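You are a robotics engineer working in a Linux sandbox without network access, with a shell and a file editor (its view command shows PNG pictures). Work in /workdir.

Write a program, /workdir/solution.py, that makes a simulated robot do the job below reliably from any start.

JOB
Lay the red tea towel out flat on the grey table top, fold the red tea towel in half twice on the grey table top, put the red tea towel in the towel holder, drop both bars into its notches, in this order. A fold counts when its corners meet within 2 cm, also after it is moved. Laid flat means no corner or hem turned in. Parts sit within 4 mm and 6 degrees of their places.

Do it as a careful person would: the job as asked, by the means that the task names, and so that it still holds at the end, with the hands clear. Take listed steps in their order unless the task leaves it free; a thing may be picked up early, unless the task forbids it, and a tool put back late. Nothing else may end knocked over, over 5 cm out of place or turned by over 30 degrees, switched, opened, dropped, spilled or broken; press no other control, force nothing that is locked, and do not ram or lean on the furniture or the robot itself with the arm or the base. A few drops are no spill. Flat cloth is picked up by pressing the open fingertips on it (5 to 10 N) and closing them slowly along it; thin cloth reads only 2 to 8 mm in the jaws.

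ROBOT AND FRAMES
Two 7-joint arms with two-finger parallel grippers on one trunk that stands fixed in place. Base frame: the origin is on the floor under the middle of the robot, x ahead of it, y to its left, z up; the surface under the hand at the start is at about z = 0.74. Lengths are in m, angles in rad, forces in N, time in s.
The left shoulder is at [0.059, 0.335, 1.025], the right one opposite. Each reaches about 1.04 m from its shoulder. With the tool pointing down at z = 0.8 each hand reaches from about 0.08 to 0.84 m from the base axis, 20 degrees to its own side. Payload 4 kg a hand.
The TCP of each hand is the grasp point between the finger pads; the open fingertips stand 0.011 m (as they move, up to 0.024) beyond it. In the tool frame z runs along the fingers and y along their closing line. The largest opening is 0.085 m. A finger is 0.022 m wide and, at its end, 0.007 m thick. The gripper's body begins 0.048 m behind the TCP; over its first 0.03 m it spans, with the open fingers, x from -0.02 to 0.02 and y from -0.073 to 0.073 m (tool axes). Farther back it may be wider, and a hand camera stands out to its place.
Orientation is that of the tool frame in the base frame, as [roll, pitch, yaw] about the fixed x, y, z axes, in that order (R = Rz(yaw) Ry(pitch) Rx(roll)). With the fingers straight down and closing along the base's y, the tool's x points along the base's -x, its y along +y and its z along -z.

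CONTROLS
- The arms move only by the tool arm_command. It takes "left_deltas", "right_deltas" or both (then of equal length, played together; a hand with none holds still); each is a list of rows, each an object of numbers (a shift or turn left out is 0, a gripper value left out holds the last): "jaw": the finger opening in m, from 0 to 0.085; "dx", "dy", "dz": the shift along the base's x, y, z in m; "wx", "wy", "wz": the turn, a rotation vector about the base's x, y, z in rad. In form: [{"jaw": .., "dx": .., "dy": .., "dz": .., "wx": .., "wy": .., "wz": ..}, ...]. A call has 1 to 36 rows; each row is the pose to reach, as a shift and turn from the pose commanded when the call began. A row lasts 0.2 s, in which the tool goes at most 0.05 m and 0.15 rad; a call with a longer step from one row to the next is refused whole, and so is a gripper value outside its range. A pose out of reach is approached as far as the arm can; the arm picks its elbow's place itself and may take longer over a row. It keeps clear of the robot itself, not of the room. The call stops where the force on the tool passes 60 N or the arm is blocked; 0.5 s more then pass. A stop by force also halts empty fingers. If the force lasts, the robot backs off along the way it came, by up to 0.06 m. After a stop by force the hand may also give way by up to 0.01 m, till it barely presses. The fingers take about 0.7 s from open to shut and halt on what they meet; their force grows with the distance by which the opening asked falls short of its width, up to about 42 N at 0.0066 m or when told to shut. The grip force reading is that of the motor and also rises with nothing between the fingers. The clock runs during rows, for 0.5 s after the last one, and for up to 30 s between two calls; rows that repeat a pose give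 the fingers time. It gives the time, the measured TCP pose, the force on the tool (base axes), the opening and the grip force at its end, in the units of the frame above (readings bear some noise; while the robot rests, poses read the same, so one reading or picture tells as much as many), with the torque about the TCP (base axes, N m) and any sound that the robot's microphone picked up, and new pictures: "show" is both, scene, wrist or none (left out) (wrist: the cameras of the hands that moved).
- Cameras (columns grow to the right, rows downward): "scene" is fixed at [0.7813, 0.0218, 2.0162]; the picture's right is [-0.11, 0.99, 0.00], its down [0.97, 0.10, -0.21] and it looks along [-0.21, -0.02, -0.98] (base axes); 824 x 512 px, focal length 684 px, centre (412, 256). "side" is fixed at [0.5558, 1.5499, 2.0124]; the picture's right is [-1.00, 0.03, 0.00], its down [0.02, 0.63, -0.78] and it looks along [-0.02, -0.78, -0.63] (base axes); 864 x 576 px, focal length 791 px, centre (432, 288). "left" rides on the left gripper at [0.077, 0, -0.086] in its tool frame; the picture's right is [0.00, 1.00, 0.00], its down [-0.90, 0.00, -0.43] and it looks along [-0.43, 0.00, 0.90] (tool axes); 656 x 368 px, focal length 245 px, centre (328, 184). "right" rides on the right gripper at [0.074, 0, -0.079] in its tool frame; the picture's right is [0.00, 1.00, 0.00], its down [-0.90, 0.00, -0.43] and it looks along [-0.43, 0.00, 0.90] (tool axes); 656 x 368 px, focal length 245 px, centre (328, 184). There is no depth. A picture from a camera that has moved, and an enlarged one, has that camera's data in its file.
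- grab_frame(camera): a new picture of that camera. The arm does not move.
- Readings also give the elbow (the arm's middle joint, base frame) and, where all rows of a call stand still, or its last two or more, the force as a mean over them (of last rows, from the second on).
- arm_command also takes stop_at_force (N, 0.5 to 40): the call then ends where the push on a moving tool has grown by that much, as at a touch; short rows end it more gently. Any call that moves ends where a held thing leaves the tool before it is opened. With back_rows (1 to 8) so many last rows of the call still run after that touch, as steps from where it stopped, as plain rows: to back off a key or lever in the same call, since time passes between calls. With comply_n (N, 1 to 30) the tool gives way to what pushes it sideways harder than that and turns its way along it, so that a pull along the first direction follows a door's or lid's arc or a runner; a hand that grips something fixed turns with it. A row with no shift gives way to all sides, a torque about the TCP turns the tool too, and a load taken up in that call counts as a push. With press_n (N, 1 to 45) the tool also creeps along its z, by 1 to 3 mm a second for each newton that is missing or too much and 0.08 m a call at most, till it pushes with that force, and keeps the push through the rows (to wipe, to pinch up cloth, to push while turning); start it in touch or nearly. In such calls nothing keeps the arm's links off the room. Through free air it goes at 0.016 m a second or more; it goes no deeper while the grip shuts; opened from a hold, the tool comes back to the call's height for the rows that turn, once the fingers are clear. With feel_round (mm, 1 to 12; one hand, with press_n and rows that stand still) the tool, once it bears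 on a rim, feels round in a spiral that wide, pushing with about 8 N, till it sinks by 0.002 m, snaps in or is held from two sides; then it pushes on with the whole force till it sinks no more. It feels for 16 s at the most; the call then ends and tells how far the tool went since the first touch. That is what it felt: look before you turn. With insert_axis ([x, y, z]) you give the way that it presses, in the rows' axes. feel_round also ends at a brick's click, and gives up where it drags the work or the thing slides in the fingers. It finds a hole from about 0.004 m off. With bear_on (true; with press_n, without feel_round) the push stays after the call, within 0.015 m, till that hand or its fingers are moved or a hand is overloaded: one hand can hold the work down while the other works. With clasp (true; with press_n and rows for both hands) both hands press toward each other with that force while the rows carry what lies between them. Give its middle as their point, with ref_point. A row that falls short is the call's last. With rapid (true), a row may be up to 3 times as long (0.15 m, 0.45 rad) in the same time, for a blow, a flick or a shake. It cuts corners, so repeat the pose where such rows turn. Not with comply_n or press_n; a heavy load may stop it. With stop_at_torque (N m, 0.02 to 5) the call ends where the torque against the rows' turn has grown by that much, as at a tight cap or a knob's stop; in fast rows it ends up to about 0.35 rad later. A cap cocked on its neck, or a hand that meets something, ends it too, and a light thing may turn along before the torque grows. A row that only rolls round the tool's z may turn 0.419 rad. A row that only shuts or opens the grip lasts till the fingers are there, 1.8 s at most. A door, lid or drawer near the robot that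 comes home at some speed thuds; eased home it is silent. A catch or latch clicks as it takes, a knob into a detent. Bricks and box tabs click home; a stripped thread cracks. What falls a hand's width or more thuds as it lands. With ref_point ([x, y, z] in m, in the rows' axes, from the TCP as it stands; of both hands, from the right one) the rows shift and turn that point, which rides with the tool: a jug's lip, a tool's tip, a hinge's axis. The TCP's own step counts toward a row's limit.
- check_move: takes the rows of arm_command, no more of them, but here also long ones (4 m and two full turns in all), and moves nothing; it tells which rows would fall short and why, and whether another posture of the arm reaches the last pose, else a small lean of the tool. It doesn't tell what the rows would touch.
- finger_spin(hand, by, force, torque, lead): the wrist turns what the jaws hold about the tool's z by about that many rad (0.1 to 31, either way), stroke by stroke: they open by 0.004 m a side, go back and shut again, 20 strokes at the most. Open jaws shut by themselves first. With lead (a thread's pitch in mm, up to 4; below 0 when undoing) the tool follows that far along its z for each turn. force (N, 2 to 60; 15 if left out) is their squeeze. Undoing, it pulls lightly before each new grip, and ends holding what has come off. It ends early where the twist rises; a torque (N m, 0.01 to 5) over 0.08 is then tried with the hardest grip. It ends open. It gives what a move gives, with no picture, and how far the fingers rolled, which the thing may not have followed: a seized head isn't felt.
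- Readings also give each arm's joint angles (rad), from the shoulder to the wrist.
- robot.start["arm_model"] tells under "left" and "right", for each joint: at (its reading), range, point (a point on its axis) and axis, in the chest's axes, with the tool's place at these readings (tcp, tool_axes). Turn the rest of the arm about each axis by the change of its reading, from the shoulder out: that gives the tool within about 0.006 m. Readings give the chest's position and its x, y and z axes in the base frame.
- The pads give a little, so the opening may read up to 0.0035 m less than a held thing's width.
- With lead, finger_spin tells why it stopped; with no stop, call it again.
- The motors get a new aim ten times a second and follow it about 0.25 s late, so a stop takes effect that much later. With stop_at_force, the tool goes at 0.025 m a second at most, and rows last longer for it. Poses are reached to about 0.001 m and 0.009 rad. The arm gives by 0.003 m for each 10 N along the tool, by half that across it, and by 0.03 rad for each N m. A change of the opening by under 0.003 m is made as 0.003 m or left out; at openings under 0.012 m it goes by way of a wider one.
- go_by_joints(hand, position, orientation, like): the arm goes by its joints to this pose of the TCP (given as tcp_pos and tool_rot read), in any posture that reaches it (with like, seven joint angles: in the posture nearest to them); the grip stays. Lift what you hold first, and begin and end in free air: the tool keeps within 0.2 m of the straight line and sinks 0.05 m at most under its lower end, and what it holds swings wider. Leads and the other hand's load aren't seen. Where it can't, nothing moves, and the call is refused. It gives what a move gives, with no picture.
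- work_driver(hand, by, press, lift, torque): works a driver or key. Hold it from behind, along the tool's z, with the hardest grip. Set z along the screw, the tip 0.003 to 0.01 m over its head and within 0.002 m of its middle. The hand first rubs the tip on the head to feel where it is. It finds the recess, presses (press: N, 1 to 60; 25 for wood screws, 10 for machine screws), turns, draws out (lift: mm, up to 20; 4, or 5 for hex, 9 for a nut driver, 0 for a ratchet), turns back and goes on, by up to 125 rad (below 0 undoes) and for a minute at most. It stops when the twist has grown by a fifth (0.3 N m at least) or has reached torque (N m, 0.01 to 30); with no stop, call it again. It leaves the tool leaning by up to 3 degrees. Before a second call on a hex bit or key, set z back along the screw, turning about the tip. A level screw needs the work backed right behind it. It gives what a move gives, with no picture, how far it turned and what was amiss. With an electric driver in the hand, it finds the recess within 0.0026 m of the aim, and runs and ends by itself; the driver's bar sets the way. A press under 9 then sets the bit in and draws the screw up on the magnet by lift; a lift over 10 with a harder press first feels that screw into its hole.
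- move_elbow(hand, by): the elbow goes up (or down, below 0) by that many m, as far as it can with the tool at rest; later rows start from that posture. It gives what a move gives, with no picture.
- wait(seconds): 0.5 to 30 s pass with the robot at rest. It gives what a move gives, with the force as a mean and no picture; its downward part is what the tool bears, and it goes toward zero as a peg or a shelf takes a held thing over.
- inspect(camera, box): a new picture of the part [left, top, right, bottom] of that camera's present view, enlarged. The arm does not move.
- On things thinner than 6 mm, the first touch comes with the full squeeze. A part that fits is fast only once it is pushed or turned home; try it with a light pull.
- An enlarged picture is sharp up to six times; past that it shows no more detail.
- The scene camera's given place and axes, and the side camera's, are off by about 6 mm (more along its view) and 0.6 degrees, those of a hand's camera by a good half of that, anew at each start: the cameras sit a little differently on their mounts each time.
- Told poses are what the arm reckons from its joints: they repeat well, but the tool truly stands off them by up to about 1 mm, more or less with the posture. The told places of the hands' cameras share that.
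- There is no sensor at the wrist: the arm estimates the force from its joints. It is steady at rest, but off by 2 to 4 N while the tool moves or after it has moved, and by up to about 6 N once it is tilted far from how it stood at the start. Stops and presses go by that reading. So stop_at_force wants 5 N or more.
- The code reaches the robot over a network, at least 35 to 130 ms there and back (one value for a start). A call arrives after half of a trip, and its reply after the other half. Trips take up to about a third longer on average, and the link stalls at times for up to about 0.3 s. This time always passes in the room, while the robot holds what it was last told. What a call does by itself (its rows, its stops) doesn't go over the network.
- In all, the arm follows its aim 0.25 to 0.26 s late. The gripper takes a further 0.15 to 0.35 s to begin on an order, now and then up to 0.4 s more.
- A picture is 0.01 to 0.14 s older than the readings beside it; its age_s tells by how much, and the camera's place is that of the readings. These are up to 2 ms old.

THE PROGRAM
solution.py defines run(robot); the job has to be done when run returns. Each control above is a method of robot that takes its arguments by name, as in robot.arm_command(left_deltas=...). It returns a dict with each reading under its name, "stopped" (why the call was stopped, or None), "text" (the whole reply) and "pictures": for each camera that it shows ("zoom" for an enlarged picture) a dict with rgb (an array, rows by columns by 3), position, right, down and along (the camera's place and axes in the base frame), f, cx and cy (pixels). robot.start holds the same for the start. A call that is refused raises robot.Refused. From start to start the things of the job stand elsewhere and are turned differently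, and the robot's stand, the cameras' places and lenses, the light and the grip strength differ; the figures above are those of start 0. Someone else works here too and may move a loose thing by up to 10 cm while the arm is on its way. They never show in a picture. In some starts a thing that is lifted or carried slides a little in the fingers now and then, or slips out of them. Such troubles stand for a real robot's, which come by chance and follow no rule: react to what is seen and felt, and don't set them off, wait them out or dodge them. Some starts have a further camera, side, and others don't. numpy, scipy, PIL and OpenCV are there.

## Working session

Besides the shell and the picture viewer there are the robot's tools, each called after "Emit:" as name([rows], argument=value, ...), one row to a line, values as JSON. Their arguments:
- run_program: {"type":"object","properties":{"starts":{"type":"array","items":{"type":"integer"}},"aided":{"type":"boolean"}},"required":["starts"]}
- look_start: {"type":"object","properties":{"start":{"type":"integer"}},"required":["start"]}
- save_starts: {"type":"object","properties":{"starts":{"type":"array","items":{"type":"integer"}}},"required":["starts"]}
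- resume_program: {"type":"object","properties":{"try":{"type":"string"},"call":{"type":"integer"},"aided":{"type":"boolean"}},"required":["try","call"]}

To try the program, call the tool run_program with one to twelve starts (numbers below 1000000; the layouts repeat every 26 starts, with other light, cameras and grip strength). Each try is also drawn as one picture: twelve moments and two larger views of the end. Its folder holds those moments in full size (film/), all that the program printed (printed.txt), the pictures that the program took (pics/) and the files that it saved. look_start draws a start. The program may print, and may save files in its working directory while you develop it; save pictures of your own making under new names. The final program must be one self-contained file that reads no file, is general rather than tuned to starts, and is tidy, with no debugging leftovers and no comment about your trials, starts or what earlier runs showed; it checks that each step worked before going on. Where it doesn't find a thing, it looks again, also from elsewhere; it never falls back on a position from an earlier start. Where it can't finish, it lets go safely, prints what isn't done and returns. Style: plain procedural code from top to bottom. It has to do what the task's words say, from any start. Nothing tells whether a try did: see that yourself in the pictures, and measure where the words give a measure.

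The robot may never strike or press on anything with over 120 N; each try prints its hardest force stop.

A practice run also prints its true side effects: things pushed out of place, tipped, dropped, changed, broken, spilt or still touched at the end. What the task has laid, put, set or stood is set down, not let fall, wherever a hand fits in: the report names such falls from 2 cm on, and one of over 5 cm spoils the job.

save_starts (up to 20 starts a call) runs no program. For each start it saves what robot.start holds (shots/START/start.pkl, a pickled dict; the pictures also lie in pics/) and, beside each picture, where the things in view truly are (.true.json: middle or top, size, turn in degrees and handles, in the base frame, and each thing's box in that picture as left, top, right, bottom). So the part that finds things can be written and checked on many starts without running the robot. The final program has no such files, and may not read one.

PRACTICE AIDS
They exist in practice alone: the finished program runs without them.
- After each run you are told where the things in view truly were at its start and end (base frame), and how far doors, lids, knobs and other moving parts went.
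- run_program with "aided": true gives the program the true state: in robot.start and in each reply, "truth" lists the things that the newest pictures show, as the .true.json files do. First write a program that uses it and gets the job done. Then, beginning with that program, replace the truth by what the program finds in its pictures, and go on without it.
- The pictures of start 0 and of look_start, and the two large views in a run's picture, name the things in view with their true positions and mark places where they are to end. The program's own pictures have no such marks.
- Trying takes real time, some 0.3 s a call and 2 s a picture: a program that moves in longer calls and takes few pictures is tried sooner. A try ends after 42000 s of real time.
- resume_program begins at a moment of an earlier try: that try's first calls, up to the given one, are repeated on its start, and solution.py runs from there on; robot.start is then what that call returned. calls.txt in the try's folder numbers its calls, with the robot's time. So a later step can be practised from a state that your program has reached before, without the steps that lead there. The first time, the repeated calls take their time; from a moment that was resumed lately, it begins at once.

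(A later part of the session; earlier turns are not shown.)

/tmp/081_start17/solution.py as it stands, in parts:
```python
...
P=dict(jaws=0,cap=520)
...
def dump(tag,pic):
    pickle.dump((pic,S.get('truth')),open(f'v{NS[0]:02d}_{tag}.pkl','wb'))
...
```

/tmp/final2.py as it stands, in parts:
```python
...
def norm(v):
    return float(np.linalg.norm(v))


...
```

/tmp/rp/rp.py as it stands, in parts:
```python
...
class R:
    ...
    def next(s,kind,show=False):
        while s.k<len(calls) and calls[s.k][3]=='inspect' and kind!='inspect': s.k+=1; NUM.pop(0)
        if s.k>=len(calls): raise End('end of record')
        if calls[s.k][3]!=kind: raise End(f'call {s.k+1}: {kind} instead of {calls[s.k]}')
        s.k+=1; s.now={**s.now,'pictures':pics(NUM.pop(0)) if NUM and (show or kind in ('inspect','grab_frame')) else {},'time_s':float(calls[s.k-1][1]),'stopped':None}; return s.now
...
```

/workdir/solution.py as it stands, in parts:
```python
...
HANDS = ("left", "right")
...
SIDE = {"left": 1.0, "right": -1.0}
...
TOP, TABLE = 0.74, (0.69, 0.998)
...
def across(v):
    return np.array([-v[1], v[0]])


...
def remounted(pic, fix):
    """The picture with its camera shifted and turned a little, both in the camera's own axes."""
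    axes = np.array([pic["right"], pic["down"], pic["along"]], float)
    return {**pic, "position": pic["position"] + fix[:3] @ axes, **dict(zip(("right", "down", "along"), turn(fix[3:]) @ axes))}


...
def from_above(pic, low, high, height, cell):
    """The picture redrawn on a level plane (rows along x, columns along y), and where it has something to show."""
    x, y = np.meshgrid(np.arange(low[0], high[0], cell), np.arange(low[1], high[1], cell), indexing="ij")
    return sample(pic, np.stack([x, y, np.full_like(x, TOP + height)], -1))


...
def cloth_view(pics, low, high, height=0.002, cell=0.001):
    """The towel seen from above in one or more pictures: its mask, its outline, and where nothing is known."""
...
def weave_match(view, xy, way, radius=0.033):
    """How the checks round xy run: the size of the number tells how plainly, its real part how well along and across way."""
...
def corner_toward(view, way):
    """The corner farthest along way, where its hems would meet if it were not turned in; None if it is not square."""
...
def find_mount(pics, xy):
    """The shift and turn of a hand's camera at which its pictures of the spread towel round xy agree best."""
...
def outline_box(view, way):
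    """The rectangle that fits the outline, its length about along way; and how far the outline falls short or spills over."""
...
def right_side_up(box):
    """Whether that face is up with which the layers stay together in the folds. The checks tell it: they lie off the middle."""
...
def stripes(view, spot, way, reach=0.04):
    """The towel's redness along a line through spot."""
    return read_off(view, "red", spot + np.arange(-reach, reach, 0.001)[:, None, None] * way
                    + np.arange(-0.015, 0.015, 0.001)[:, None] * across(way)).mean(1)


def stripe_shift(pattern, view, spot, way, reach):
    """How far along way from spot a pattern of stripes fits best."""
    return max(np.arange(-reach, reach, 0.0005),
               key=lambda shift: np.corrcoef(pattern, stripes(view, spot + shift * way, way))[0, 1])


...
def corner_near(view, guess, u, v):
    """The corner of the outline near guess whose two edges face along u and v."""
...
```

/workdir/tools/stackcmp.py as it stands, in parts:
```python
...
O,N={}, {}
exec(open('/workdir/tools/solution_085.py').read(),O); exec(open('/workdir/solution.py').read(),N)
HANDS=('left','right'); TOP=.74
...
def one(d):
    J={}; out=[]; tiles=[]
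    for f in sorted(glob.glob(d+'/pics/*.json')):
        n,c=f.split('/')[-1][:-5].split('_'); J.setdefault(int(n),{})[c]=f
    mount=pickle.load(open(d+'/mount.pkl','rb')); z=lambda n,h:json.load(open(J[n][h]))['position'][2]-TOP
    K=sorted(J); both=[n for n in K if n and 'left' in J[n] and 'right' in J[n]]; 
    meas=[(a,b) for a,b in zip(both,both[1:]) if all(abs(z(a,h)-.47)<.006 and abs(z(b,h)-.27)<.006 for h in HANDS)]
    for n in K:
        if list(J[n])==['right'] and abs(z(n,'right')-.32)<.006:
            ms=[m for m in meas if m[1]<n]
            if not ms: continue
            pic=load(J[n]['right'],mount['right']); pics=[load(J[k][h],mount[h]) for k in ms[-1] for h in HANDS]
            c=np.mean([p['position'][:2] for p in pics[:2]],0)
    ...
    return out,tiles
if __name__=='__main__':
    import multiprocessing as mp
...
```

Emit:
run_program(starts=[134,135,136,137,138,139,140,141,142,143,144,145])

```text
start 134: the program ran to its end; ended at 532 s after 218 calls; force stops 0; side effects: none; picture: runs/086_start134/film.png
truly, at the start (base frame, m): red tea towel middle [0.515, -0.192, 0.768], its own corners [[0.454, -0.115, 0.741], [0.408, -0.239, 0.741], [0.56, -0.327, 0.751], [0.623, -0.097, 0.741]], 20% lying open; grey table top top [0.578, -0.374, 0.74], turned -90.0 degrees; towel holder top [0.518, -0.674, 0.748], turned -90.0 degrees; dark wooden bar middle [0.274, -0.641, 0.751], turned -178.0 degrees; dark wooden bar middle [0.334, -0.633, 0.751], turned 176.0 degrees; towel holder middle [0.518, -0.674, 0.77], turned -90.0 degrees
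truly, at the end (base frame, m): red tea towel middle [0.52, -0.668, 0.751], its own corners [[0.44, -0.546, 0.75], [0.445, -0.547, 0.749], [0.435, -0.547, 0.756], [0.442, -0.544, 0.756]], 26% lying open; grey table top top [0.578, -0.374, 0.74], turned -90.0 degrees; towel holder top [0.518, -0.674, 0.748], turned -90.0 degrees; dark wooden bar middle [0.517, -0.743, 0.793], turned -90.0 degrees; dark wooden bar middle [0.518, -0.604, 0.793], turned 90.0 degrees; tap handle middle [0.429, 0.374, 0.892], turned -90.0 degrees; ribbed cover nut middle [0.468, 0.374, 0.852], turned -90.0 degrees; scrap dish middle [0.343, 0.234, 0.751], turned -90.0 degrees; towel holder middle [0.518, -0.674, 0.77], turned -90.0 degrees; scaled cartridge middle [0.417, 0.519, 0.774], turned -90.0 degrees
The bars are looked for again at 403 s: the fingers met something beside the bar
The bars are looked for again at 461 s: the bar is not in the hand
The towel lies folded in the holder, and both bars sit in their notches.

start 135: the program ran to its end; ended at 350 s after 133 calls; force stops 0; side effects: none; picture: runs/086_start135/film.png
truly, at the start (base frame, m): red tea towel middle [0.52, 0.228, 0.767], its own corners [[0.498, 0.309, 0.741], [0.44, 0.201, 0.742], [0.504, 0.187, 0.786], [0.647, 0.336, 0.749]], 17% lying open; grey table top top [0.678, 0.026, 0.74], turned -90.0 degrees; towel holder top [0.618, -0.274, 0.748], turned -90.0 degrees; dark wooden bar middle [0.394, -0.242, 0.751], turned 178.0 degrees; dark wooden bar middle [0.445, -0.279, 0.751], turned 179.0 degrees; towel holder middle [0.618, -0.274, 0.77], turned -90.0 degrees
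truly, at the end (base frame, m): red tea towel middle [0.619, -0.266, 0.752], its own corners [[0.534, -0.15, 0.763], [0.536, -0.146, 0.751], [0.538, -0.146, 0.75], [0.54, -0.146, 0.749]], 26% lying open; grey table top top [0.678, 0.026, 0.74], turned -90.0 degrees; towel holder top [0.618, -0.274, 0.748], turned -90.0 degrees; dark wooden bar middle [0.616, -0.344, 0.793], turned 90.0 degrees; dark wooden bar middle [0.618, -0.204, 0.793], turned 90.0 degrees; scrap dish middle [0.443, 0.634, 0.751], turned -90.0 degrees; towel holder middle [0.618, -0.274, 0.77], turned -90.0 degrees
The towel lies folded in the holder, and both bars sit in their notches.

start 136: the program ran to its end; ended at 337 s after 132 calls; force stops 0; side effects: none; picture: runs/086_start136/film.png
truly, at the start (base frame, m): red tea towel middle [0.636, 0.252, 0.766], its own corners [[0.66, 0.335, 0.741], [0.558, 0.281, 0.747], [0.553, 0.113, 0.741], [0.783, 0.217, 0.741]], 21% lying open; grey table top top [0.778, 0.026, 0.74], turned -90.0 degrees; towel holder top [0.718, -0.274, 0.748], turned -90.0 degrees; dark wooden bar middle [0.495, -0.264, 0.751], turned -179.0 degrees; dark wooden bar middle [0.554, -0.252, 0.751], turned -178.0 degrees; towel holder middle [0.718, -0.274, 0.77], turned -90.0 degrees
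truly, at the end (base frame, m): red tea towel middle [0.722, -0.262, 0.752], its own corners [[0.638, -0.143, 0.758], [0.643, -0.14, 0.756], [0.639, -0.143, 0.754], [0.644, -0.144, 0.752]], 25% lying open; grey table top top [0.778, 0.026, 0.74], turned -90.0 degrees; towel holder top [0.718, -0.274, 0.748], turned -90.0 degrees; dark wooden bar middle [0.718, -0.343, 0.793], turned -90.0 degrees; dark wooden bar middle [0.717, -0.204, 0.793], turned -90.0 degrees; scrap dish middle [0.543, 0.634, 0.751], turned -90.0 degrees; towel holder middle [0.718, -0.274, 0.77], turned -90.0 degrees
The towel lies folded in the holder, and both bars sit in their notches.

start 137: the program ran to its end; ended at 518 s after 219 calls; force stops 0; side effects: none; picture: runs/086_start137/film.png
truly, at the start (base frame, m): red tea towel middle [0.447, -0.008, 0.765], its own corners [[0.405, 0.076, 0.741], [0.352, -0.029, 0.741], [0.446, -0.041, 0.786], [0.6, 0.091, 0.743]], 21% lying open; grey table top top [0.578, -0.174, 0.74], turned -90.0 degrees; towel holder top [0.518, -0.474, 0.748], turned -90.0 degrees; dark wooden bar middle [0.271, -0.492, 0.751], turned -179.0 degrees; dark wooden bar middle [0.327, -0.404, 0.751], turned -176.0 degrees; towel holder middle [0.518, -0.474, 0.77], turned -90.0 degrees
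truly, at the end (base frame, m): red tea towel middle [0.522, -0.462, 0.752], its own corners [[0.445, -0.337, 0.762], [0.45, -0.337, 0.754], [0.443, -0.341, 0.751], [0.444, -0.341, 0.75]], 25% lying open; grey table top top [0.578, -0.174, 0.74], turned -90.0 degrees; towel holder top [0.518, -0.474, 0.748], turned -90.0 degrees; dark wooden bar middle [0.517, -0.543, 0.793], turned -90.0 degrees; dark wooden bar middle [0.518, -0.403, 0.793], turned -90.0 degrees; scrap dish middle [0.343, 0.434, 0.751], turned -90.0 degrees; towel holder middle [0.518, -0.474, 0.77], turned -90.0 degrees
A lift ended early at 279 s: stopped in row 4 (left hand): the held thing left the tool
The towel lies folded in the holder, and both bars sit in their notches.

start 138: the program ran to its end; ended at 576 s after 230 calls; force stops 0; side effects: none; picture: runs/086_start138/film.png
truly, at the start (base frame, m): red tea towel middle [0.452, -0.045, 0.768], its own corners [[0.458, 0.04, 0.741], [0.369, -0.032, 0.741], [0.373, -0.175, 0.769], [0.607, -0.019, 0.741]], 19% lying open; grey table top top [0.578, -0.174, 0.74], turned -90.0 degrees; towel holder top [0.518, -0.474, 0.748], turned -90.0 degrees; dark wooden bar middle [0.264, -0.444, 0.751], turned 178.0 degrees; dark wooden bar middle [0.332, -0.449, 0.751], turned 173.0 degrees; towel holder middle [0.518, -0.474, 0.77], turned -90.0 degrees
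truly, at the end (base frame, m): red tea towel middle [0.52, -0.465, 0.751], its own corners [[0.443, -0.345, 0.751], [0.443, -0.345, 0.749], [0.441, -0.344, 0.762], [0.439, -0.343, 0.752]], 26% lying open; grey table top top [0.578, -0.174, 0.74], turned -90.0 degrees; towel holder top [0.518, -0.474, 0.748], turned -90.0 degrees; dark wooden bar middle [0.519, -0.544, 0.793], turned 90.0 degrees; dark wooden bar middle [0.518, -0.403, 0.793], turned 90.0 degrees; tap handle middle [0.428, 0.574, 0.892], turned -90.0 degrees; scrap dish middle [0.343, 0.434, 0.751], turned -90.0 degrees; ribbed cover nut middle [0.468, 0.574, 0.852], turned -90.0 degrees; towel holder middle [0.518, -0.474, 0.77], turned -90.0 degrees
Laying the towel flat goes on at 109 s: the towel does not open
The towel lies folded in the holder, and both bars sit in their notches.

start 139: the program ran to its end; ended at 687 s after 272 calls; force stops 0; side effects: none; picture: runs/086_start139/film.png
truly, at the start (base frame, m): red tea towel middle [0.598, -0.181, 0.764], its own corners [[0.535, -0.101, 0.742], [0.479, -0.191, 0.741], [0.603, -0.205, 0.793], [0.741, -0.143, 0.741]], 18% lying open; grey table top top [0.728, -0.324, 0.74], turned -90.0 degrees; towel holder top [0.668, -0.624, 0.748], turned -90.0 degrees; dark wooden bar middle [0.426, -0.622, 0.751], turned -179.0 degrees; dark wooden bar middle [0.495, -0.623, 0.751], turned -176.0 degrees
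truly, at the end (base frame, m): red tea towel middle [0.669, -0.617, 0.751], its own corners [[0.587, -0.495, 0.76], [0.59, -0.495, 0.758], [0.59, -0.497, 0.75], [0.59, -0.496, 0.749]], 26% lying open; grey table top top [0.728, -0.324, 0.74], turned -90.0 degrees; towel holder top [0.668, -0.624, 0.748], turned -90.0 degrees; dark wooden bar middle [0.67, -0.694, 0.793], turned -90.0 degrees; dark wooden bar middle [0.669, -0.554, 0.793], turned -90.0 degrees; scrap dish middle [0.493, 0.284, 0.751], turned -90.0 degrees; towel holder middle [0.668, -0.624, 0.77], turned -90.0 degrees
The towel is begun again at 235 s: the corners of the second fold do not meet
A lift ended early at 262 s: stopped in row 3 (left hand): the held thing left the tool
The bars are looked for again at 565 s: stopped in row 5 (right hand): the held thing left the tool
The bars are looked for again at 617 s: the bar is not in the hand
The towel lies folded in the holder, and both bars sit in their notches.

start 140: the program ran to its end; ended at 379 s after 157 calls; force stops 0; side effects: none; picture: runs/086_start140/film.png
truly, at the start (base frame, m): red tea towel middle [0.669, 0.097, 0.764], its own corners [[0.633, 0.19, 0.751], [0.564, 0.09, 0.742], [0.658, -0.049, 0.751], [0.821, 0.161, 0.741]], 21% lying open; grey table top top [0.728, -0.024, 0.74], turned -90.0 degrees; towel holder top [0.668, -0.324, 0.748], turned -90.0 degrees; dark wooden bar middle [0.417, -0.328, 0.751], turned -2.0 degrees; dark wooden bar middle [0.485, -0.339, 0.751], turned 178.0 degrees; towel holder middle [0.668, -0.324, 0.77], turned -90.0 degrees
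truly, at the end (base frame, m): red tea towel middle [0.672, -0.312, 0.752], its own corners [[0.592, -0.192, 0.75], [0.596, -0.193, 0.749], [0.587, -0.192, 0.763], [0.591, -0.193, 0.753]], 25% lying open; grey table top top [0.728, -0.024, 0.74], turned -90.0 degrees; towel holder top [0.668, -0.324, 0.748], turned -90.0 degrees; dark wooden bar middle [0.669, -0.394, 0.793], turned -90.0 degrees; dark wooden bar middle [0.669, -0.255, 0.793], turned 90.0 degrees; scrap dish middle [0.493, 0.584, 0.751], turned -90.0 degrees; towel holder middle [0.668, -0.324, 0.77], turned -90.0 degrees
The bars are looked for again at 342 s: the bar is not in the hand
The towel lies folded in the holder, and both bars sit in their notches.

start 141: the program ran to its end; ended at 391 s after 169 calls; force stops 0; side effects: none; picture: runs/086_start141/film.png
truly, at the start (base frame, m): red tea towel middle [0.568, -0.103, 0.767], its own corners [[0.526, -0.025, 0.742], [0.468, -0.14, 0.744], [0.629, -0.243, 0.741], [0.663, 0.013, 0.741]], 20% lying open; grey table top top [0.678, -0.324, 0.74], turned -90.0 degrees; towel holder top [0.618, -0.624, 0.748], turned -90.0 degrees; dark wooden bar middle [0.377, -0.602, 0.751], turned 172.0 degrees; dark wooden bar middle [0.454, -0.639, 0.751], turned -178.0 degrees; towel holder middle [0.618, -0.624, 0.77], turned -90.0 degrees
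truly, at the end (base frame, m): red tea towel middle [0.619, -0.616, 0.751], its own corners [[0.539, -0.495, 0.75], [0.544, -0.496, 0.749], [0.538, -0.497, 0.767], [0.538, -0.497, 0.76]], 26% lying open; grey table top top [0.678, -0.324, 0.74], turned -90.0 degrees; towel holder top [0.618, -0.624, 0.748], turned -90.0 degrees; dark wooden bar middle [0.619, -0.693, 0.793], turned 90.0 degrees; dark wooden bar middle [0.619, -0.554, 0.793], turned -90.0 degrees; towel holder middle [0.618, -0.624, 0.77], turned -90.0 degrees; scrap dish middle [0.443, 0.284, 0.751], turned -90.0 degrees; tap handle middle [0.528, 0.424, 0.892], turned -90.0 degrees
The bars are looked for again at 342 s: the bar is not in the hand
The towel lies folded in the holder, and both bars sit in their notches.

start 142: the program ran to its end; ended at 368 s after 147 calls; force stops 0; side effects: none; picture: runs/086_start142/film.png
truly, at the start (base frame, m): red tea towel middle [0.566, 0.148, 0.766], its own corners [[0.598, 0.241, 0.741], [0.469, 0.191, 0.741], [0.51, -0.026, 0.741], [0.712, 0.184, 0.741]], 23% lying open; grey table top top [0.678, 0.026, 0.74], turned -90.0 degrees; towel holder top [0.618, -0.274, 0.748], turned -90.0 degrees; dark wooden bar middle [0.38, -0.238, 0.751], turned -8.0 degrees; dark wooden bar middle [0.446, -0.291, 0.751], turned 179.0 degrees; towel holder middle [0.618, -0.274, 0.77], turned -90.0 degrees
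truly, at the end (base frame, m): red tea towel middle [0.619, -0.265, 0.752], its own corners [[0.535, -0.146, 0.75], [0.54, -0.147, 0.749], [0.538, -0.148, 0.765], [0.538, -0.144, 0.756]], 26% lying open; grey table top top [0.678, 0.026, 0.74], turned -90.0 degrees; towel holder top [0.618, -0.274, 0.748], turned -90.0 degrees; dark wooden bar middle [0.617, -0.343, 0.793], turned -90.0 degrees; dark wooden bar middle [0.618, -0.204, 0.793], turned 90.0 degrees; scrap dish middle [0.443, 0.634, 0.751], turned -90.0 degrees; towel holder middle [0.618, -0.274, 0.77], turned -90.0 degrees
The bars are looked for again at 333 s: the bar is not in the hand
The towel lies folded in the holder, and both bars sit in their notches.

start 143: the program ran to its end; ended at 473 s after 194 calls; force stops 0; side effects: none; picture: runs/086_start143/film.png
truly, at the start (base frame, m): red tea towel middle [0.476, 0.128, 0.765], its own corners [[0.43, 0.209, 0.746], [0.386, 0.098, 0.741], [0.46, 0.003, 0.782], [0.596, 0.232, 0.741]], 19% lying open; grey table top top [0.628, -0.024, 0.74], turned -90.0 degrees; towel holder top [0.568, -0.324, 0.748], turned -90.0 degrees; dark wooden bar middle [0.334, -0.237, 0.751], turned 6.0 degrees; dark wooden bar middle [0.403, -0.319, 0.751], turned -180.0 degrees; towel holder middle [0.568, -0.324, 0.77], turned -90.0 degrees
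truly, at the end (base frame, m): red tea towel middle [0.572, -0.315, 0.752], its own corners [[0.493, -0.195, 0.755], [0.499, -0.195, 0.749], [0.495, -0.193, 0.766], [0.496, -0.191, 0.759]], 25% lying open; grey table top top [0.628, -0.024, 0.74], turned -90.0 degrees; towel holder top [0.568, -0.324, 0.748], turned -90.0 degrees; dark wooden bar middle [0.568, -0.394, 0.793], turned 90.0 degrees; dark wooden bar middle [0.568, -0.253, 0.793], turned -90.0 degrees; tap handle middle [0.479, 0.724, 0.892], turned -90.0 degrees; ribbed cover nut middle [0.518, 0.724, 0.852], turned -90.0 degrees; scrap dish middle [0.393, 0.584, 0.751], turned -90.0 degrees; towel holder middle [0.568, -0.324, 0.77], turned -90.0 degrees
A lift ended early at 162 s: stopped in row 4 (left hand): the held thing left the tool
A lift ended early at 176 s: stopped in row 4 (right hand): the held thing left the tool
The bars are looked for again at 439 s: the fingers met something beside the bar
The towel lies folded in the holder, and both bars sit in their notches.

start 144: the program ran to its end; ended at 415 s after 173 calls; force stops 0; side effects: none; picture: runs/086_start144/film.png
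truly, at the start (base frame, m): red tea towel middle [0.596, 0.084, 0.766], its own corners [[0.569, 0.173, 0.743], [0.493, 0.073, 0.748], [0.56, 0.077, 0.801], [0.763, 0.145, 0.742]], 18% lying open; grey table top top [0.728, -0.024, 0.74], turned -90.0 degrees; towel holder top [0.668, -0.324, 0.748], turned -90.0 degrees; dark wooden bar middle [0.418, -0.329, 0.751], turned 176.0 degrees; dark wooden bar middle [0.501, -0.328, 0.751], turned -176.0 degrees; towel holder middle [0.668, -0.324, 0.77], turned -90.0 degrees
truly, at the end (base frame, m): red tea towel middle [0.668, -0.32, 0.752], its own corners [[0.592, -0.201, 0.749], [0.596, -0.199, 0.749], [0.582, -0.202, 0.768], [0.583, -0.206, 0.761]], 26% lying open; grey table top top [0.728, -0.024, 0.74], turned -90.0 degrees; towel holder top [0.665, -0.325, 0.748], turned -91.0 degrees; dark wooden bar middle [0.662, -0.396, 0.793], turned 89.0 degrees; dark wooden bar middle [0.664, -0.256, 0.793], turned -91.0 degrees; towel holder middle [0.665, -0.325, 0.77], turned -91.0 degrees; scrap dish middle [0.493, 0.584, 0.751], turned -90.0 degrees; tap handle middle [0.578, 0.724, 0.892], turned -90.0 degrees; ribbed cover nut middle [0.618, 0.724, 0.852], turned -90.0 degrees
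The towel lies folded in the holder, and both bars sit in their notches.

start 145: the program ran to its end; ended at 450 s after 186 calls; force stops 0; side effects: none; picture: runs/086_start145/film.png
truly, at the start (base frame, m): red tea towel middle [0.553, 0.109, 0.761], its own corners [[0.542, 0.189, 0.741], [0.46, 0.096, 0.741], [0.48, -0.001, 0.742], [0.706, 0.151, 0.743]], 20% lying open; grey table top top [0.678, -0.074, 0.74], turned -90.0 degrees; towel holder top [0.618, -0.374, 0.748], turned -90.0 degrees; dark wooden bar middle [0.379, -0.317, 0.751], turned -173.0 degrees; dark wooden bar middle [0.456, -0.394, 0.751], turned -177.0 degrees; towel holder middle [0.618, -0.374, 0.77], turned -90.0 degrees
truly, at the end (base frame, m): red tea towel middle [0.62, -0.368, 0.751], its own corners [[0.542, -0.247, 0.756], [0.545, -0.247, 0.749], [0.539, -0.249, 0.764], [0.54, -0.247, 0.76]], 25% lying open; grey table top top [0.678, -0.074, 0.74], turned -90.0 degrees; towel holder top [0.618, -0.374, 0.748], turned -90.0 degrees; dark wooden bar middle [0.618, -0.443, 0.793], turned -90.0 degrees; dark wooden bar middle [0.617, -0.304, 0.793], turned -90.0 degrees; scrap dish middle [0.443, 0.534, 0.751], turned -90.0 degrees; tap handle middle [0.528, 0.674, 0.892], turned -90.0 degrees; ribbed cover nut middle [0.568, 0.674, 0.852], turned -90.0 degrees; towel holder middle [0.618, -0.374, 0.77], turned -90.0 degrees
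The towel lies folded in the holder, and both bars sit in their notches.
```

```bash
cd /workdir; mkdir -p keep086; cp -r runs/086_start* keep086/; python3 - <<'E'
import numpy as np, itertools, math
D={134:([[0.44,-0.546,0.75],[0.445,-0.547,0.749],[0.435,-0.547,0.756],[0.442,-0.544,0.756]],(.518,-.674,-90),[(.517,-.743),(.518,-.604)]),
135:([[0.534,-0.15,0.763],[0.536,-0.146,0.751],[0.538,-0.146,0.75],[0.54,-0.146,0.749]],(.618,-.274,-90),[(.616,-.344),(.618,-.204)]),
136:([[0.638,-0.143,0.758],[0.643,-0.14,0.756],[0.639,-0.143,0.754],[0.644,-0.144,0.752]],(.718,-.274,-90),[(.718,-.343),(.717,-.204)]),
137:([[0.445,-0.337,0.762],[0.45,-0.337,0.754],[0.443,-0.341,0.751],[0.444,-0.341,0.75]],(.518,-.474,-90),[(.517,-.543),(.518,-.403)]),
138:([[0.443,-0.345,0.751],[0.443,-0.345,0.749],[0.441,-0.344,0.762],[0.439,-0.343,0.752]],(.518,-.474,-90),[(.519,-.544),(.518,-.403)]),
139:([[0.587,-0.495,0.76],[0.59,-0.495,0.758],[0.59,-0.497,0.75],[0.59,-0.496,0.749]],(.668,-.624,-90),[(.67,-.694),(.669,-.554)]),
140:([[0.592,-0.192,0.75],[0.596,-0.193,0.749],[0.587,-0.192,0.763],[0.591,-0.193,0.753]],(.668,-.324,-90),[(.669,-.394),(.669,-.255)]),
141:([[0.539,-0.495,0.75],[0.544,-0.496,0.749],[0.538,-0.497,0.767],[0.538,-0.497,0.76]],(.618,-.624,-90),[(.619,-.693),(.619,-.554)]),
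142:([[0.535,-0.146,0.75],[0.54,-0.147,0.749],[0.538,-0.148,0.765],[0.538,-0.144,0.756]],(.618,-.274,-90),[(.617,-.343),(.618,-.204)]),
143:([[0.493,-0.195,0.755],[0.499,-0.195,0.749],[0.495,-0.193,0.766],[0.496,-0.191,0.759]],(.568,-.324,-90),[(.568,-.394),(.568,-.253)]),
144:([[0.592,-0.201,0.749],[0.596,-0.199,0.749],[0.582,-0.202,0.768],[0.583,-0.206,0.761]],(.665,-.325,-91),[(.662,-.396),(.664,-.256)]),
145:([[0.542,-0.247,0.756],[0.545,-0.247,0.749],[0.539,-0.249,0.764],[0.54,-0.247,0.76]],(.618,-.374,-90),[(.618,-.443),(.617,-.304)])}
for k,(c,h,b) in D.items():
    c=np.array(c); g=lambda n:max(np.linalg.norm((p-q)[:n]) for p,q in itertools.combinations(c,2))*1000
    u=np.array([math.cos(math.radians(h[2])),math.sin(math.radians(h[2]))])
    print(k,'corners 3D %.1f level %.1f'%(g(3),g(2)),'bars',[round(np.linalg.norm(np.array(p)-h[:2]-s*.07*u)*1000,1) for p,s in zip(b,(1,-1))])
E
for s in runs/086_*; do echo "$s $(tail -1 $s/calls.txt) $(stat -c '%y' $s/printed.txt | cut -c12-19)"; done; ls runs/086_start144/film
```

```text
134 corners 3D 12.2 level 10.0 bars [np.float64(1.4), np.float64(0.0)]
135 corners 3D 15.7 level 7.2 bars [np.float64(2.0), np.float64(0.0)]
136 corners 3D 8.5 level 6.1 bars [np.float64(1.0), np.float64(1.0)]
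137 corners 3D 12.7 level 8.1 bars [np.float64(1.4), np.float64(1.0)]
138 corners 3D 13.2 level 4.5 bars [np.float64(1.0), np.float64(1.0)]
139 corners 3D 11.4 level 3.6 bars [np.float64(2.0), np.float64(1.0)]
140 corners 3D 16.7 level 9.1 bars [np.float64(1.0), np.float64(1.4)]
141 corners 3D 19.0 level 6.1 bars [np.float64(1.4), np.float64(1.0)]
142 corners 3D 16.2 level 5.1 bars [np.float64(1.4), np.float64(0.0)]
143 corners 3D 17.6 level 6.0 bars [np.float64(0.0), np.float64(1.0)]
144 corners 3D 23.8 level 14.8 bars [np.float64(2.0), np.float64(2.4)]
145 corners 3D 16.3 level 6.3 bars [np.float64(1.0), np.float64(1.0)]
runs/086_start134 218 531.7 s arm_command 22:25:10
runs/086_start135 133 349.5 s arm_command 22:08:42
runs/086_start136 132 336.5 s arm_command 22:08:00
runs/086_start137 219 518.4 s arm_command 22:28:40
runs/086_start138 230 575.9 s arm_command 22:47:58
runs/086_start139 272 686.8 s arm_command 22:50:40
runs/086_start140 157 378.5 s arm_command 22:08:49
runs/086_start141 169 390.8 s arm_command 22:08:16
runs/086_start142 147 367.6 s arm_command 22:07:29
runs/086_start143 194 473.4 s arm_command 22:26:33
runs/086_start144 173 415.4 s arm_command 22:18:47
runs/086_start145 186 449.6 s arm_command 22:17:52
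00_0s.png
01_22s.png
02_53s.png
03_73s.png
04_106s.png
05_129s.png
06_163s.png
07_193s.png
08_245s.png
09_290s.png
10_363s.png
11_415s.png
```

View /workdir/runs/086_start144/film.png

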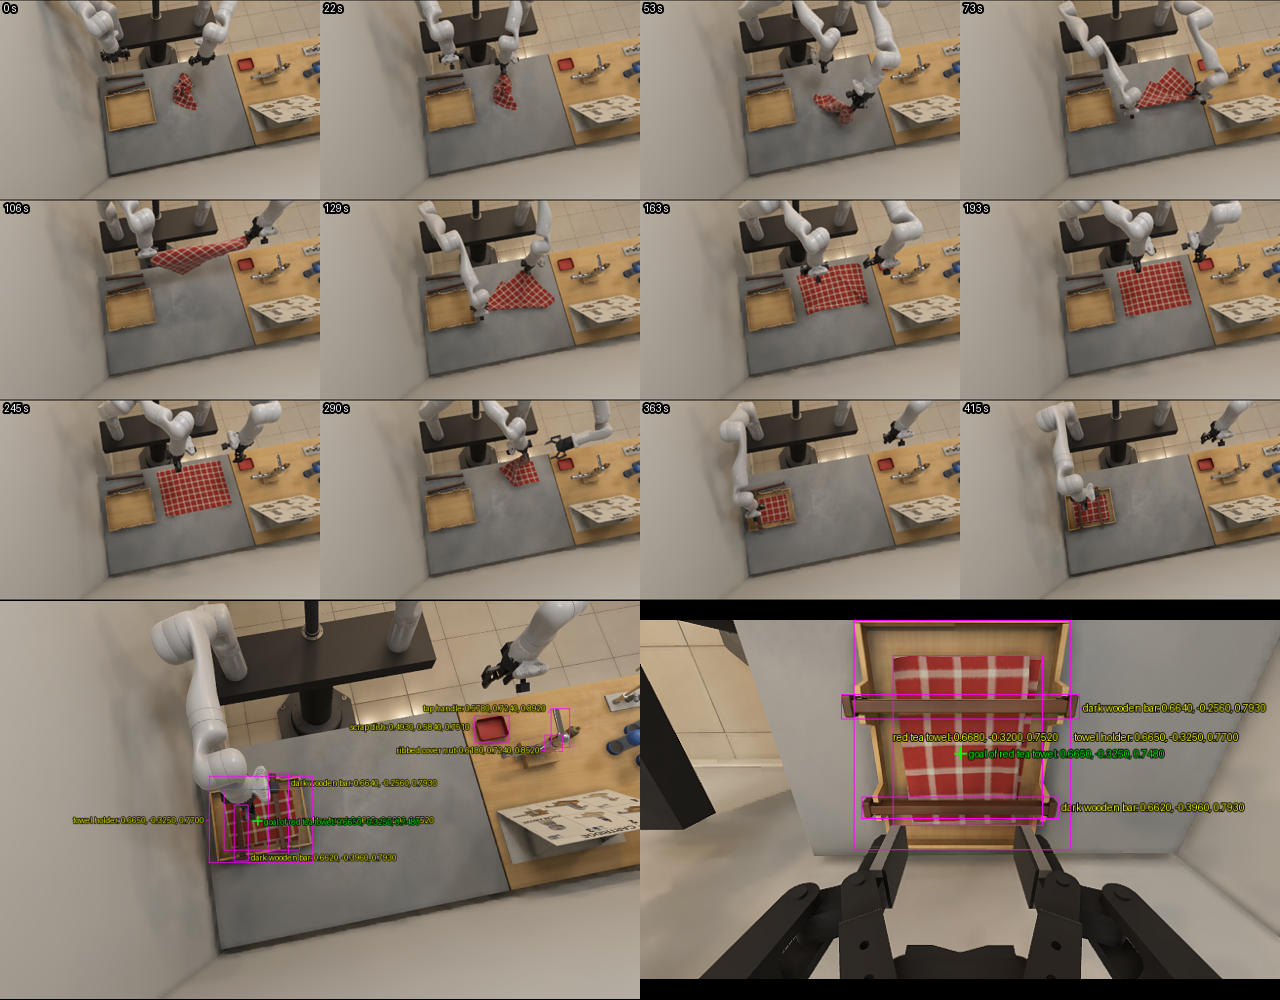

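```bash
cd /workdir; cat > tools/final86.py <<'E'
import glob,json,pickle,sys,os
exec(open('/workdir/solution.py').read())
f3=lambda v:np.round(np.array(v)*1000,1)
np.set_printoptions(linewidth=250,suppress=True)
def load(f,fix):
    p={a:np.array(b) if isinstance(b,list) else b for a,b in json.load(open(f)).items()}; p['rgb']=cv2.imread(f[:-4]+'png')[...,::-1].copy()
    return {**remounted(p,fix),'jaw':0.085}
def top(pics,c,h,half):
    im=None
    for p in pics:
        rgb,sh=from_above(p,c-half,c+half-1e-6,h,.001)
        im=np.where(sh[...,None],rgb,0 if im is None else im)
    return np.ascontiguousarray(np.clip(im,0,255).astype(np.uint8)[...,::-1])
def one(d):
    J={}; out=[]; tile=None
    for f in sorted(glob.glob(d+'/pics/*.json')):
        n,c=f.split('/')[-1][:-5].split('_'); J.setdefault(int(n),{})[c]=f
    z=lambda n,h:json.load(open(J[n][h]))['position'][2]-TOP
    K=sorted(J); N=[n for n in K if n and 'left' in J[n] and 'right' in J[n]]
    def view_of(pics):
        c=np.mean([p['position'][:2] for p in pics[:2]],0); return cloth_view(pics,c-[.3,.42],c+[.45,.36])
    if not os.path.exists(d+'/mount.pkl'):
        Z=[np.array([z(n,h) for h in HANDS]) for n in N]
        k=next(i for i in range(1,len(N)-4) if all(np.abs(Z[i+j]-q).max()<.006 for j,q in enumerate((.26,.3,.26,.44,.44))))
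        m=view_of([load(J[N[k-1]][h],np.zeros(6)) for h in HANDS])['middle']
        pickle.dump({h:find_mount([load(J[n][h],np.zeros(6)) for n in N[k:k+5]+[N[k-1]]],m+[0,SIDE[h]*.16]) for h in HANDS},open(d+'/mount.pkl','wb'))
    mount=pickle.load(open(d+'/mount.pkl','rb'))
    meas=[(a,b) for a,b in zip(N,N[1:]) if all(abs(z(a,h)-.47)<.007 and abs(z(b,h)-.27)<.007 for h in HANDS)]
    for n in K:
        if list(J[n])==['right'] and abs(z(n,'right')-.32)<.006:
            flat=None
            for m in [m for m in meas if m[1]<n][::-1]:
                pics=[load(J[k][h],mount[h]) for k in m for h in HANDS]; v=view_of(pics)
                if v['area']>.15: flat=outline_box(v,[0.,1.]); break
            if flat is None: continue
            pic=load(J[n]['right'],mount['right'])
            tz=0.9*pic['along']-0.43*pic['down']; tx=-0.43*pic['along']-0.9*pic['down']; ray=-.2*tx+tz; p=pic['position']; xy=(p-ray*(p[2]-TOP)/ray[2])[:2]
            inh=xy[1]<flat['middle'][1]-.2
            view=cloth_view([pic],xy-.3,xy+.3,.016 if inh else .008)
            if view is None or view['area']>.06 or view['area']<.035: continue
            stack=outline_box(view,[0.,1.]); way=stack['way']
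            spots = [stack["middle"] + u * (stack["length"] / 2 - 0.03) * way + v * (stack["breadth"] / 2 - 0.03) * across(way) for u in np.linspace(-1, 1, 7) for v in np.linspace(-1, 1, 5)]
            guess = stack["middle"] + (way * stack["length"] + across(way) * stack["breadth"]) / 2
            try: tp, bottom, offsets = corner_toward(flat["view"], np.array([1, -1]))["point"], corner_near(view, guess, way, across(way)), []
            except Exception as e: out.append('%s %d %s'%(d[8:],n,e)); continue
            for (u, v), (p, q) in zip(itertools.permutations((flat["way"], across(flat["way"]))), itertools.permutations((-way, -across(way)))):
                offsets.append(stripe_shift(stripes(flat["view"], tp + 0.06 * u + 0.035 * v, u), view, bottom + 0.06 * p + 0.035 * q, p, 0.0215))
            out.append('%-13s %3d %s %s box %s off %s weave %.2f'%(d[8:],n,'A' if right_side_up(flat) else 'B','H' if inh else 't',f3([stack['length']-flat['length']/2,stack['breadth']-flat['breadth']/2,stack['short'],stack['spill']]),f3(offsets),min(weave_match(view, s, way).real for s in spots)))
            if inh and '086' in d:
                st=[k for k in K if k<n and 'left' in J[k] and abs(z(k,'left')-.38)<.007][-1]; sp=load(J[st]['left'],mount['left'])
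                sv=cloth_view([sp],sp['position'][:2]-[.4,.45],sp['position'][:2]+[.3,.45],.004)
                a=top(pics,flat['middle'],.002,np.array([.2,.28])); b=top([sp],sv['middle'],.004,np.array([.11,.28])); c=top([pic],xy,.016,np.array([.11,.14]))
                last=cv2.imread(sorted(glob.glob(d+'/pics/*_right.png'))[-1]); 
                tile=np.hstack([cv2.resize(a,(308,220),interpolation=cv2.INTER_AREA),cv2.resize(b,(400,157),interpolation=cv2.INTER_AREA)[np.clip(np.arange(220)-31,0,156)],c[:220,:280]]); cv2.putText(tile,d[-3:],(2,16),0,.6,(0,255,255),2)
    return out,tile
if __name__=='__main__':
    import multiprocessing as mp
    T=[]
    with mp.Pool(2) as P:
        for o,t in P.imap(one,sorted(glob.glob('keep08[456]/*'))):
            if o: print('\n'.join(o))
            if t is not None: T.append(t)
    T+=[np.zeros_like(T[0])]*(len(T)%2)
    cv2.imwrite('/tmp/e.png',np.vstack([np.hstack(T[i:i+2]) for i in range(0,len(T),2)]))
E
time python3 tools/final86.py
```

```text
084_start20   159 B t box [-9.  -1.2 15.6 11.3] off [15.  -2.5] weave 0.03
084_start20   304 B t box [-1.1  5.1 10.2 13.9] off [ 4.5 -8.5] weave 0.38
084_start20   398 A t box [-4.6 -7.1 11.8  9.7] off [ 4.5 -3. ] weave 0.48
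084_start20   405 A H box [-4.6 -7.4  8.2  6.6] off [ 1. -3.] weave 0.55
084_start21   158 A t box [0.6 2.6 4.3 4.5] off [10.5  2. ] weave 0.60
084_start21   262 A t box [-4.2  6.7  9.   7.1] off [ 8.5 10.5] weave 0.58
084_start21   270 A H box [0.1 1.2 5.6 3.5] off [7.  9.5] weave 0.63
084_start22   140 A t box [-4.7  7.8  5.4  4.6] off [3.5 2. ] weave 0.59
084_start22   148 A H box [-1.3  2.9  3.5  3.8] off [6.5 2.5] weave 0.58
084_start23   126 A t box [2.7 8.4 7.9 4.3] off [ 1.5 -0.5] weave 0.60
084_start23   135 A H box [3.3 2.5 5.3 4.5] off [ 1.5 -1.5] weave 0.63
084_start24   133 A t box [ 1.1 10.   9.9  6.2] off [8.5 0. ] weave 0.59
084_start24   141 A H box [1.3 5.5 5.7 5.3] off [6.5 0.5] weave 0.61
084_start25   141 B t box [3.7 2.3 6.7 4.5] off [10.  -2.5] weave 0.57
084_start25   149 B H box [ 3.1 -2.3  5.9  5.5] off [11.5 -0.5] weave 0.55
084_start25   280 B t box [-8.2  7.9 12.7 10. ] off [ 7.  -3.5] weave 0.31
084_start25   378 B t box [4.6 2.4 8.2 5.8] off [ 7.  -5.5] weave 0.52
084_start25   386 B H box [ 7.3 -4.7  7.6  5.1] off [11.5 -6. ] weave 0.54
084_start53   117 A t box [-7.5  7.7  4.6  6.8] off [ 0.5 -3.5] weave 0.53
084_start53   125 A H box [-4.5 -1.5 10.6  6. ] off [ 4.5 -3.5] weave 0.52
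084_start57   182 A t box [-11.9   2.5   7.2   8. ] off [-1.  0.] weave 0.48
084_start57   190 A H box [-7.   0.5  6.3  7.3] off [-0.5  2.5] weave 0.60
084_start60   122 A t box [-0.2  7.8  8.6  3.7] off [4.  0.5] weave 0.57
084_start60   130 A H box [-1.1  2.9  6.2  5.4] off [ 3.  -0.5] weave 0.63
084_start67   126 A t box [-4.8  8.2 11.5  6.7] off [ 1. -2.] weave 0.39
084_start67   481 A t box [-6.7  1.8  6.5  9.8] off [ 5.5 11.5] weave 0.43
084_start84   115 A t box [ 0.4 -1.   3.9  4.8] off [ 1. -2.] weave 0.60
084_start84   123 A H box [-3.6 -2.   2.2  3.9] off [-1.  0.] weave 0.58
085_start122  141 A t box [-11.3   3.5   5.2   8.7] off [ 5.  -3.5] weave 0.49
085_start122  149 A H box [-4.3  1.2  6.4  4.1] off [ 3. -2.] weave 0.64
085_start123  135 A t box [-10.5   5.7   5.1   7.7] off [ 3.  -0.5] weave 0.52
085_start123  143 A H box [-5.2 -0.9 12.6  5.2] off [ 0.  -0.5] weave 0.51
085_start123  257 B t box [13.6 -1.5 11.2  5.7] off [-20.5   6.5] weave 0.28
085_start123  366 B t box [-3.2  0.8 10.9 10.2] off [ 9.  -8.5] weave 0.49
085_start124  134 B t box [-5.2  1.5  8.2  7.8] off [10. -4.] weave 0.40
085_start124  251 B t box [ 4.2  0.7  8.6 11.3] off [21.  0.] weave 0.56
085_start124  333 B t box [-2.5  2.8  9.   9.2] off [ 8.5 -2.5] weave 0.56
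085_start124  340 B H box [-2.6 -1.1  7.6  3.7] off [ 3. -3.] weave 0.59
085_start125  117 A t box [ 1.1 -1.   2.6  5.2] off [ 5.5 -2. ] weave 0.59
085_start125  125 A H box [-0.  -1.   3.3  2.9] off [ 3.5 -0.5] weave 0.58
085_start126  134 B t box [3.9 1.  9.4 7.7] off [11. -2.] weave 0.53
085_start126  236 B t box [-0.9  5.2  9.6  7.2] off [10.  0.] weave 0.53
085_start126  243 B H box [ 7.2 -3.2  9.2  5.4] off [12.5 -1.5] weave 0.54
085_start127  114 A t box [2.7 4.5 7.8 2.3] off [4.5 2.5] weave 0.63
085_start127  123 A H box [ 0.3 -0.4  4.5  3.4] off [2.  1.5] weave 0.64
085_start129  156 A t box [-14.7   8.   14.6  13.1] off [1.5 7. ] weave 0.11
085_start129  411 B t box [ 2.  -7.3 19.  10.7] off [21. -8.] weave -0.20
085_start130  131 B t box [-1.8  1.5  6.4  8. ] off [ 8.5 -2.5] weave 0.56
085_start130  139 B H box [-0.3 -3.3  4.9  2.6] off [ 5.5 -3. ] weave 0.57
085_start131  145 B t box [-12.1  -0.5  12.5  12.8] off [ 9.  -2.5] weave 0.24
085_start132  126 A t box [2.1 1.9 6.3 3.8] off [ 2.5 -1.5] weave 0.62
085_start132  134 A H box [-1.6 -2.2  4.4  3. ] off [ 1.  -2.5] weave 0.64
085_start133  180 A t box [1.5 2.2 4.8 4.8] off [ 4.  -1.5] weave 0.62
085_start133  188 A H box [-0.9 -1.   2.8  3. ] off [ 2.5 -1.5] weave 0.60
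086_start134  171 A t box [0.4 3.1 6.7 3.8] off [5.5 2. ] weave 0.60
086_start134  179 A H box [-1.4 -1.6  4.6  2.8] off [3.5 1.5] weave 0.64
086_start135  126 A t box [-3.7  1.3  7.1  6.4] off [ 1.5 -3. ] weave 0.58
086_start135  135 A H box [-2.2  0.9  3.8  4.3] off [ 1.5 -1.5] weave 0.57
086_start136  124 A t box [-10.9   3.2   5.3   7.3] off [2.5 7.5] weave 0.49
086_start136  133 A H box [-4.4  2.   5.   4.6] off [3. 9.] weave 0.58
086_start137  209 A t box [-10.    2.4   5.7  11.6] off [ 2.  -2.5] weave 0.50
086_start137  217 A H box [-1.3 -2.2  3.8  4.1] off [ 0.  -0.5] weave 0.59
086_start138  213 A t box [1.5 2.2 6.5 2.7] off [-0.5 -0.5] weave 0.61
086_start138  220 A H box [-1.3 -1.1  3.9  3.1] off [-2.5  0. ] weave 0.64
086_start139  114 A t box [1.4 2.6 7.4 3.9] off [ 8.5 -8. ] weave 0.58
086_start139  232 A t box [2.2 0.  3.8 4.8] off [ 1. -6.] weave 0.59
086_start139  240 A H box [-0.  -1.5  2.9  3.1] off [-2.5 -5.5] weave 0.56
086_start140  124 A t box [-12.4   3.8   4.3   9.1] off [ 2.5 -4. ] weave 0.51
086_start140  132 A H box [-6.  -0.9  5.6  4.6] off [-0.5 -2.5] weave 0.62
086_start141  133 A t box [0.3 2.  7.  3.4] off [2.5 2.5] weave 0.61
086_start141  142 A H box [-2.3 -1.8  4.8  3.3] off [0.5 2. ] weave 0.64
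086_start142  125 A t box [-9.1  3.   8.6  7.4] off [ 0. -1.] weave 0.52
086_start142  134 A H box [-4.9  0.3  5.7  3.7] off [-1. -2.] weave 0.65
086_start143  181 A t box [-8.6  2.1  8.1  6.6] off [-0.5 -1.5] weave 0.58
086_start143  189 A H box [-2.6 -0.7  4.6  3. ] off [ 1. -1.] weave 0.64
086_start144  147 A t box [-2.2  5.8  7.3  4.8] off [ 2. -2.] weave 0.61
086_start144  155 A H box [-2.3  4.2  6.5  4.9] off [ 0.5 -1. ] weave 0.62
086_start145  170 A t box [1.7 5.7 7.4 2.4] off [2. 9.] weave 0.62
086_start145  178 A H box [-1.   1.5  4.4  3.1] off [2. 7.] weave 0.64
real	0m27.970s
user	0m47.012s
sys	0m2.381s
```

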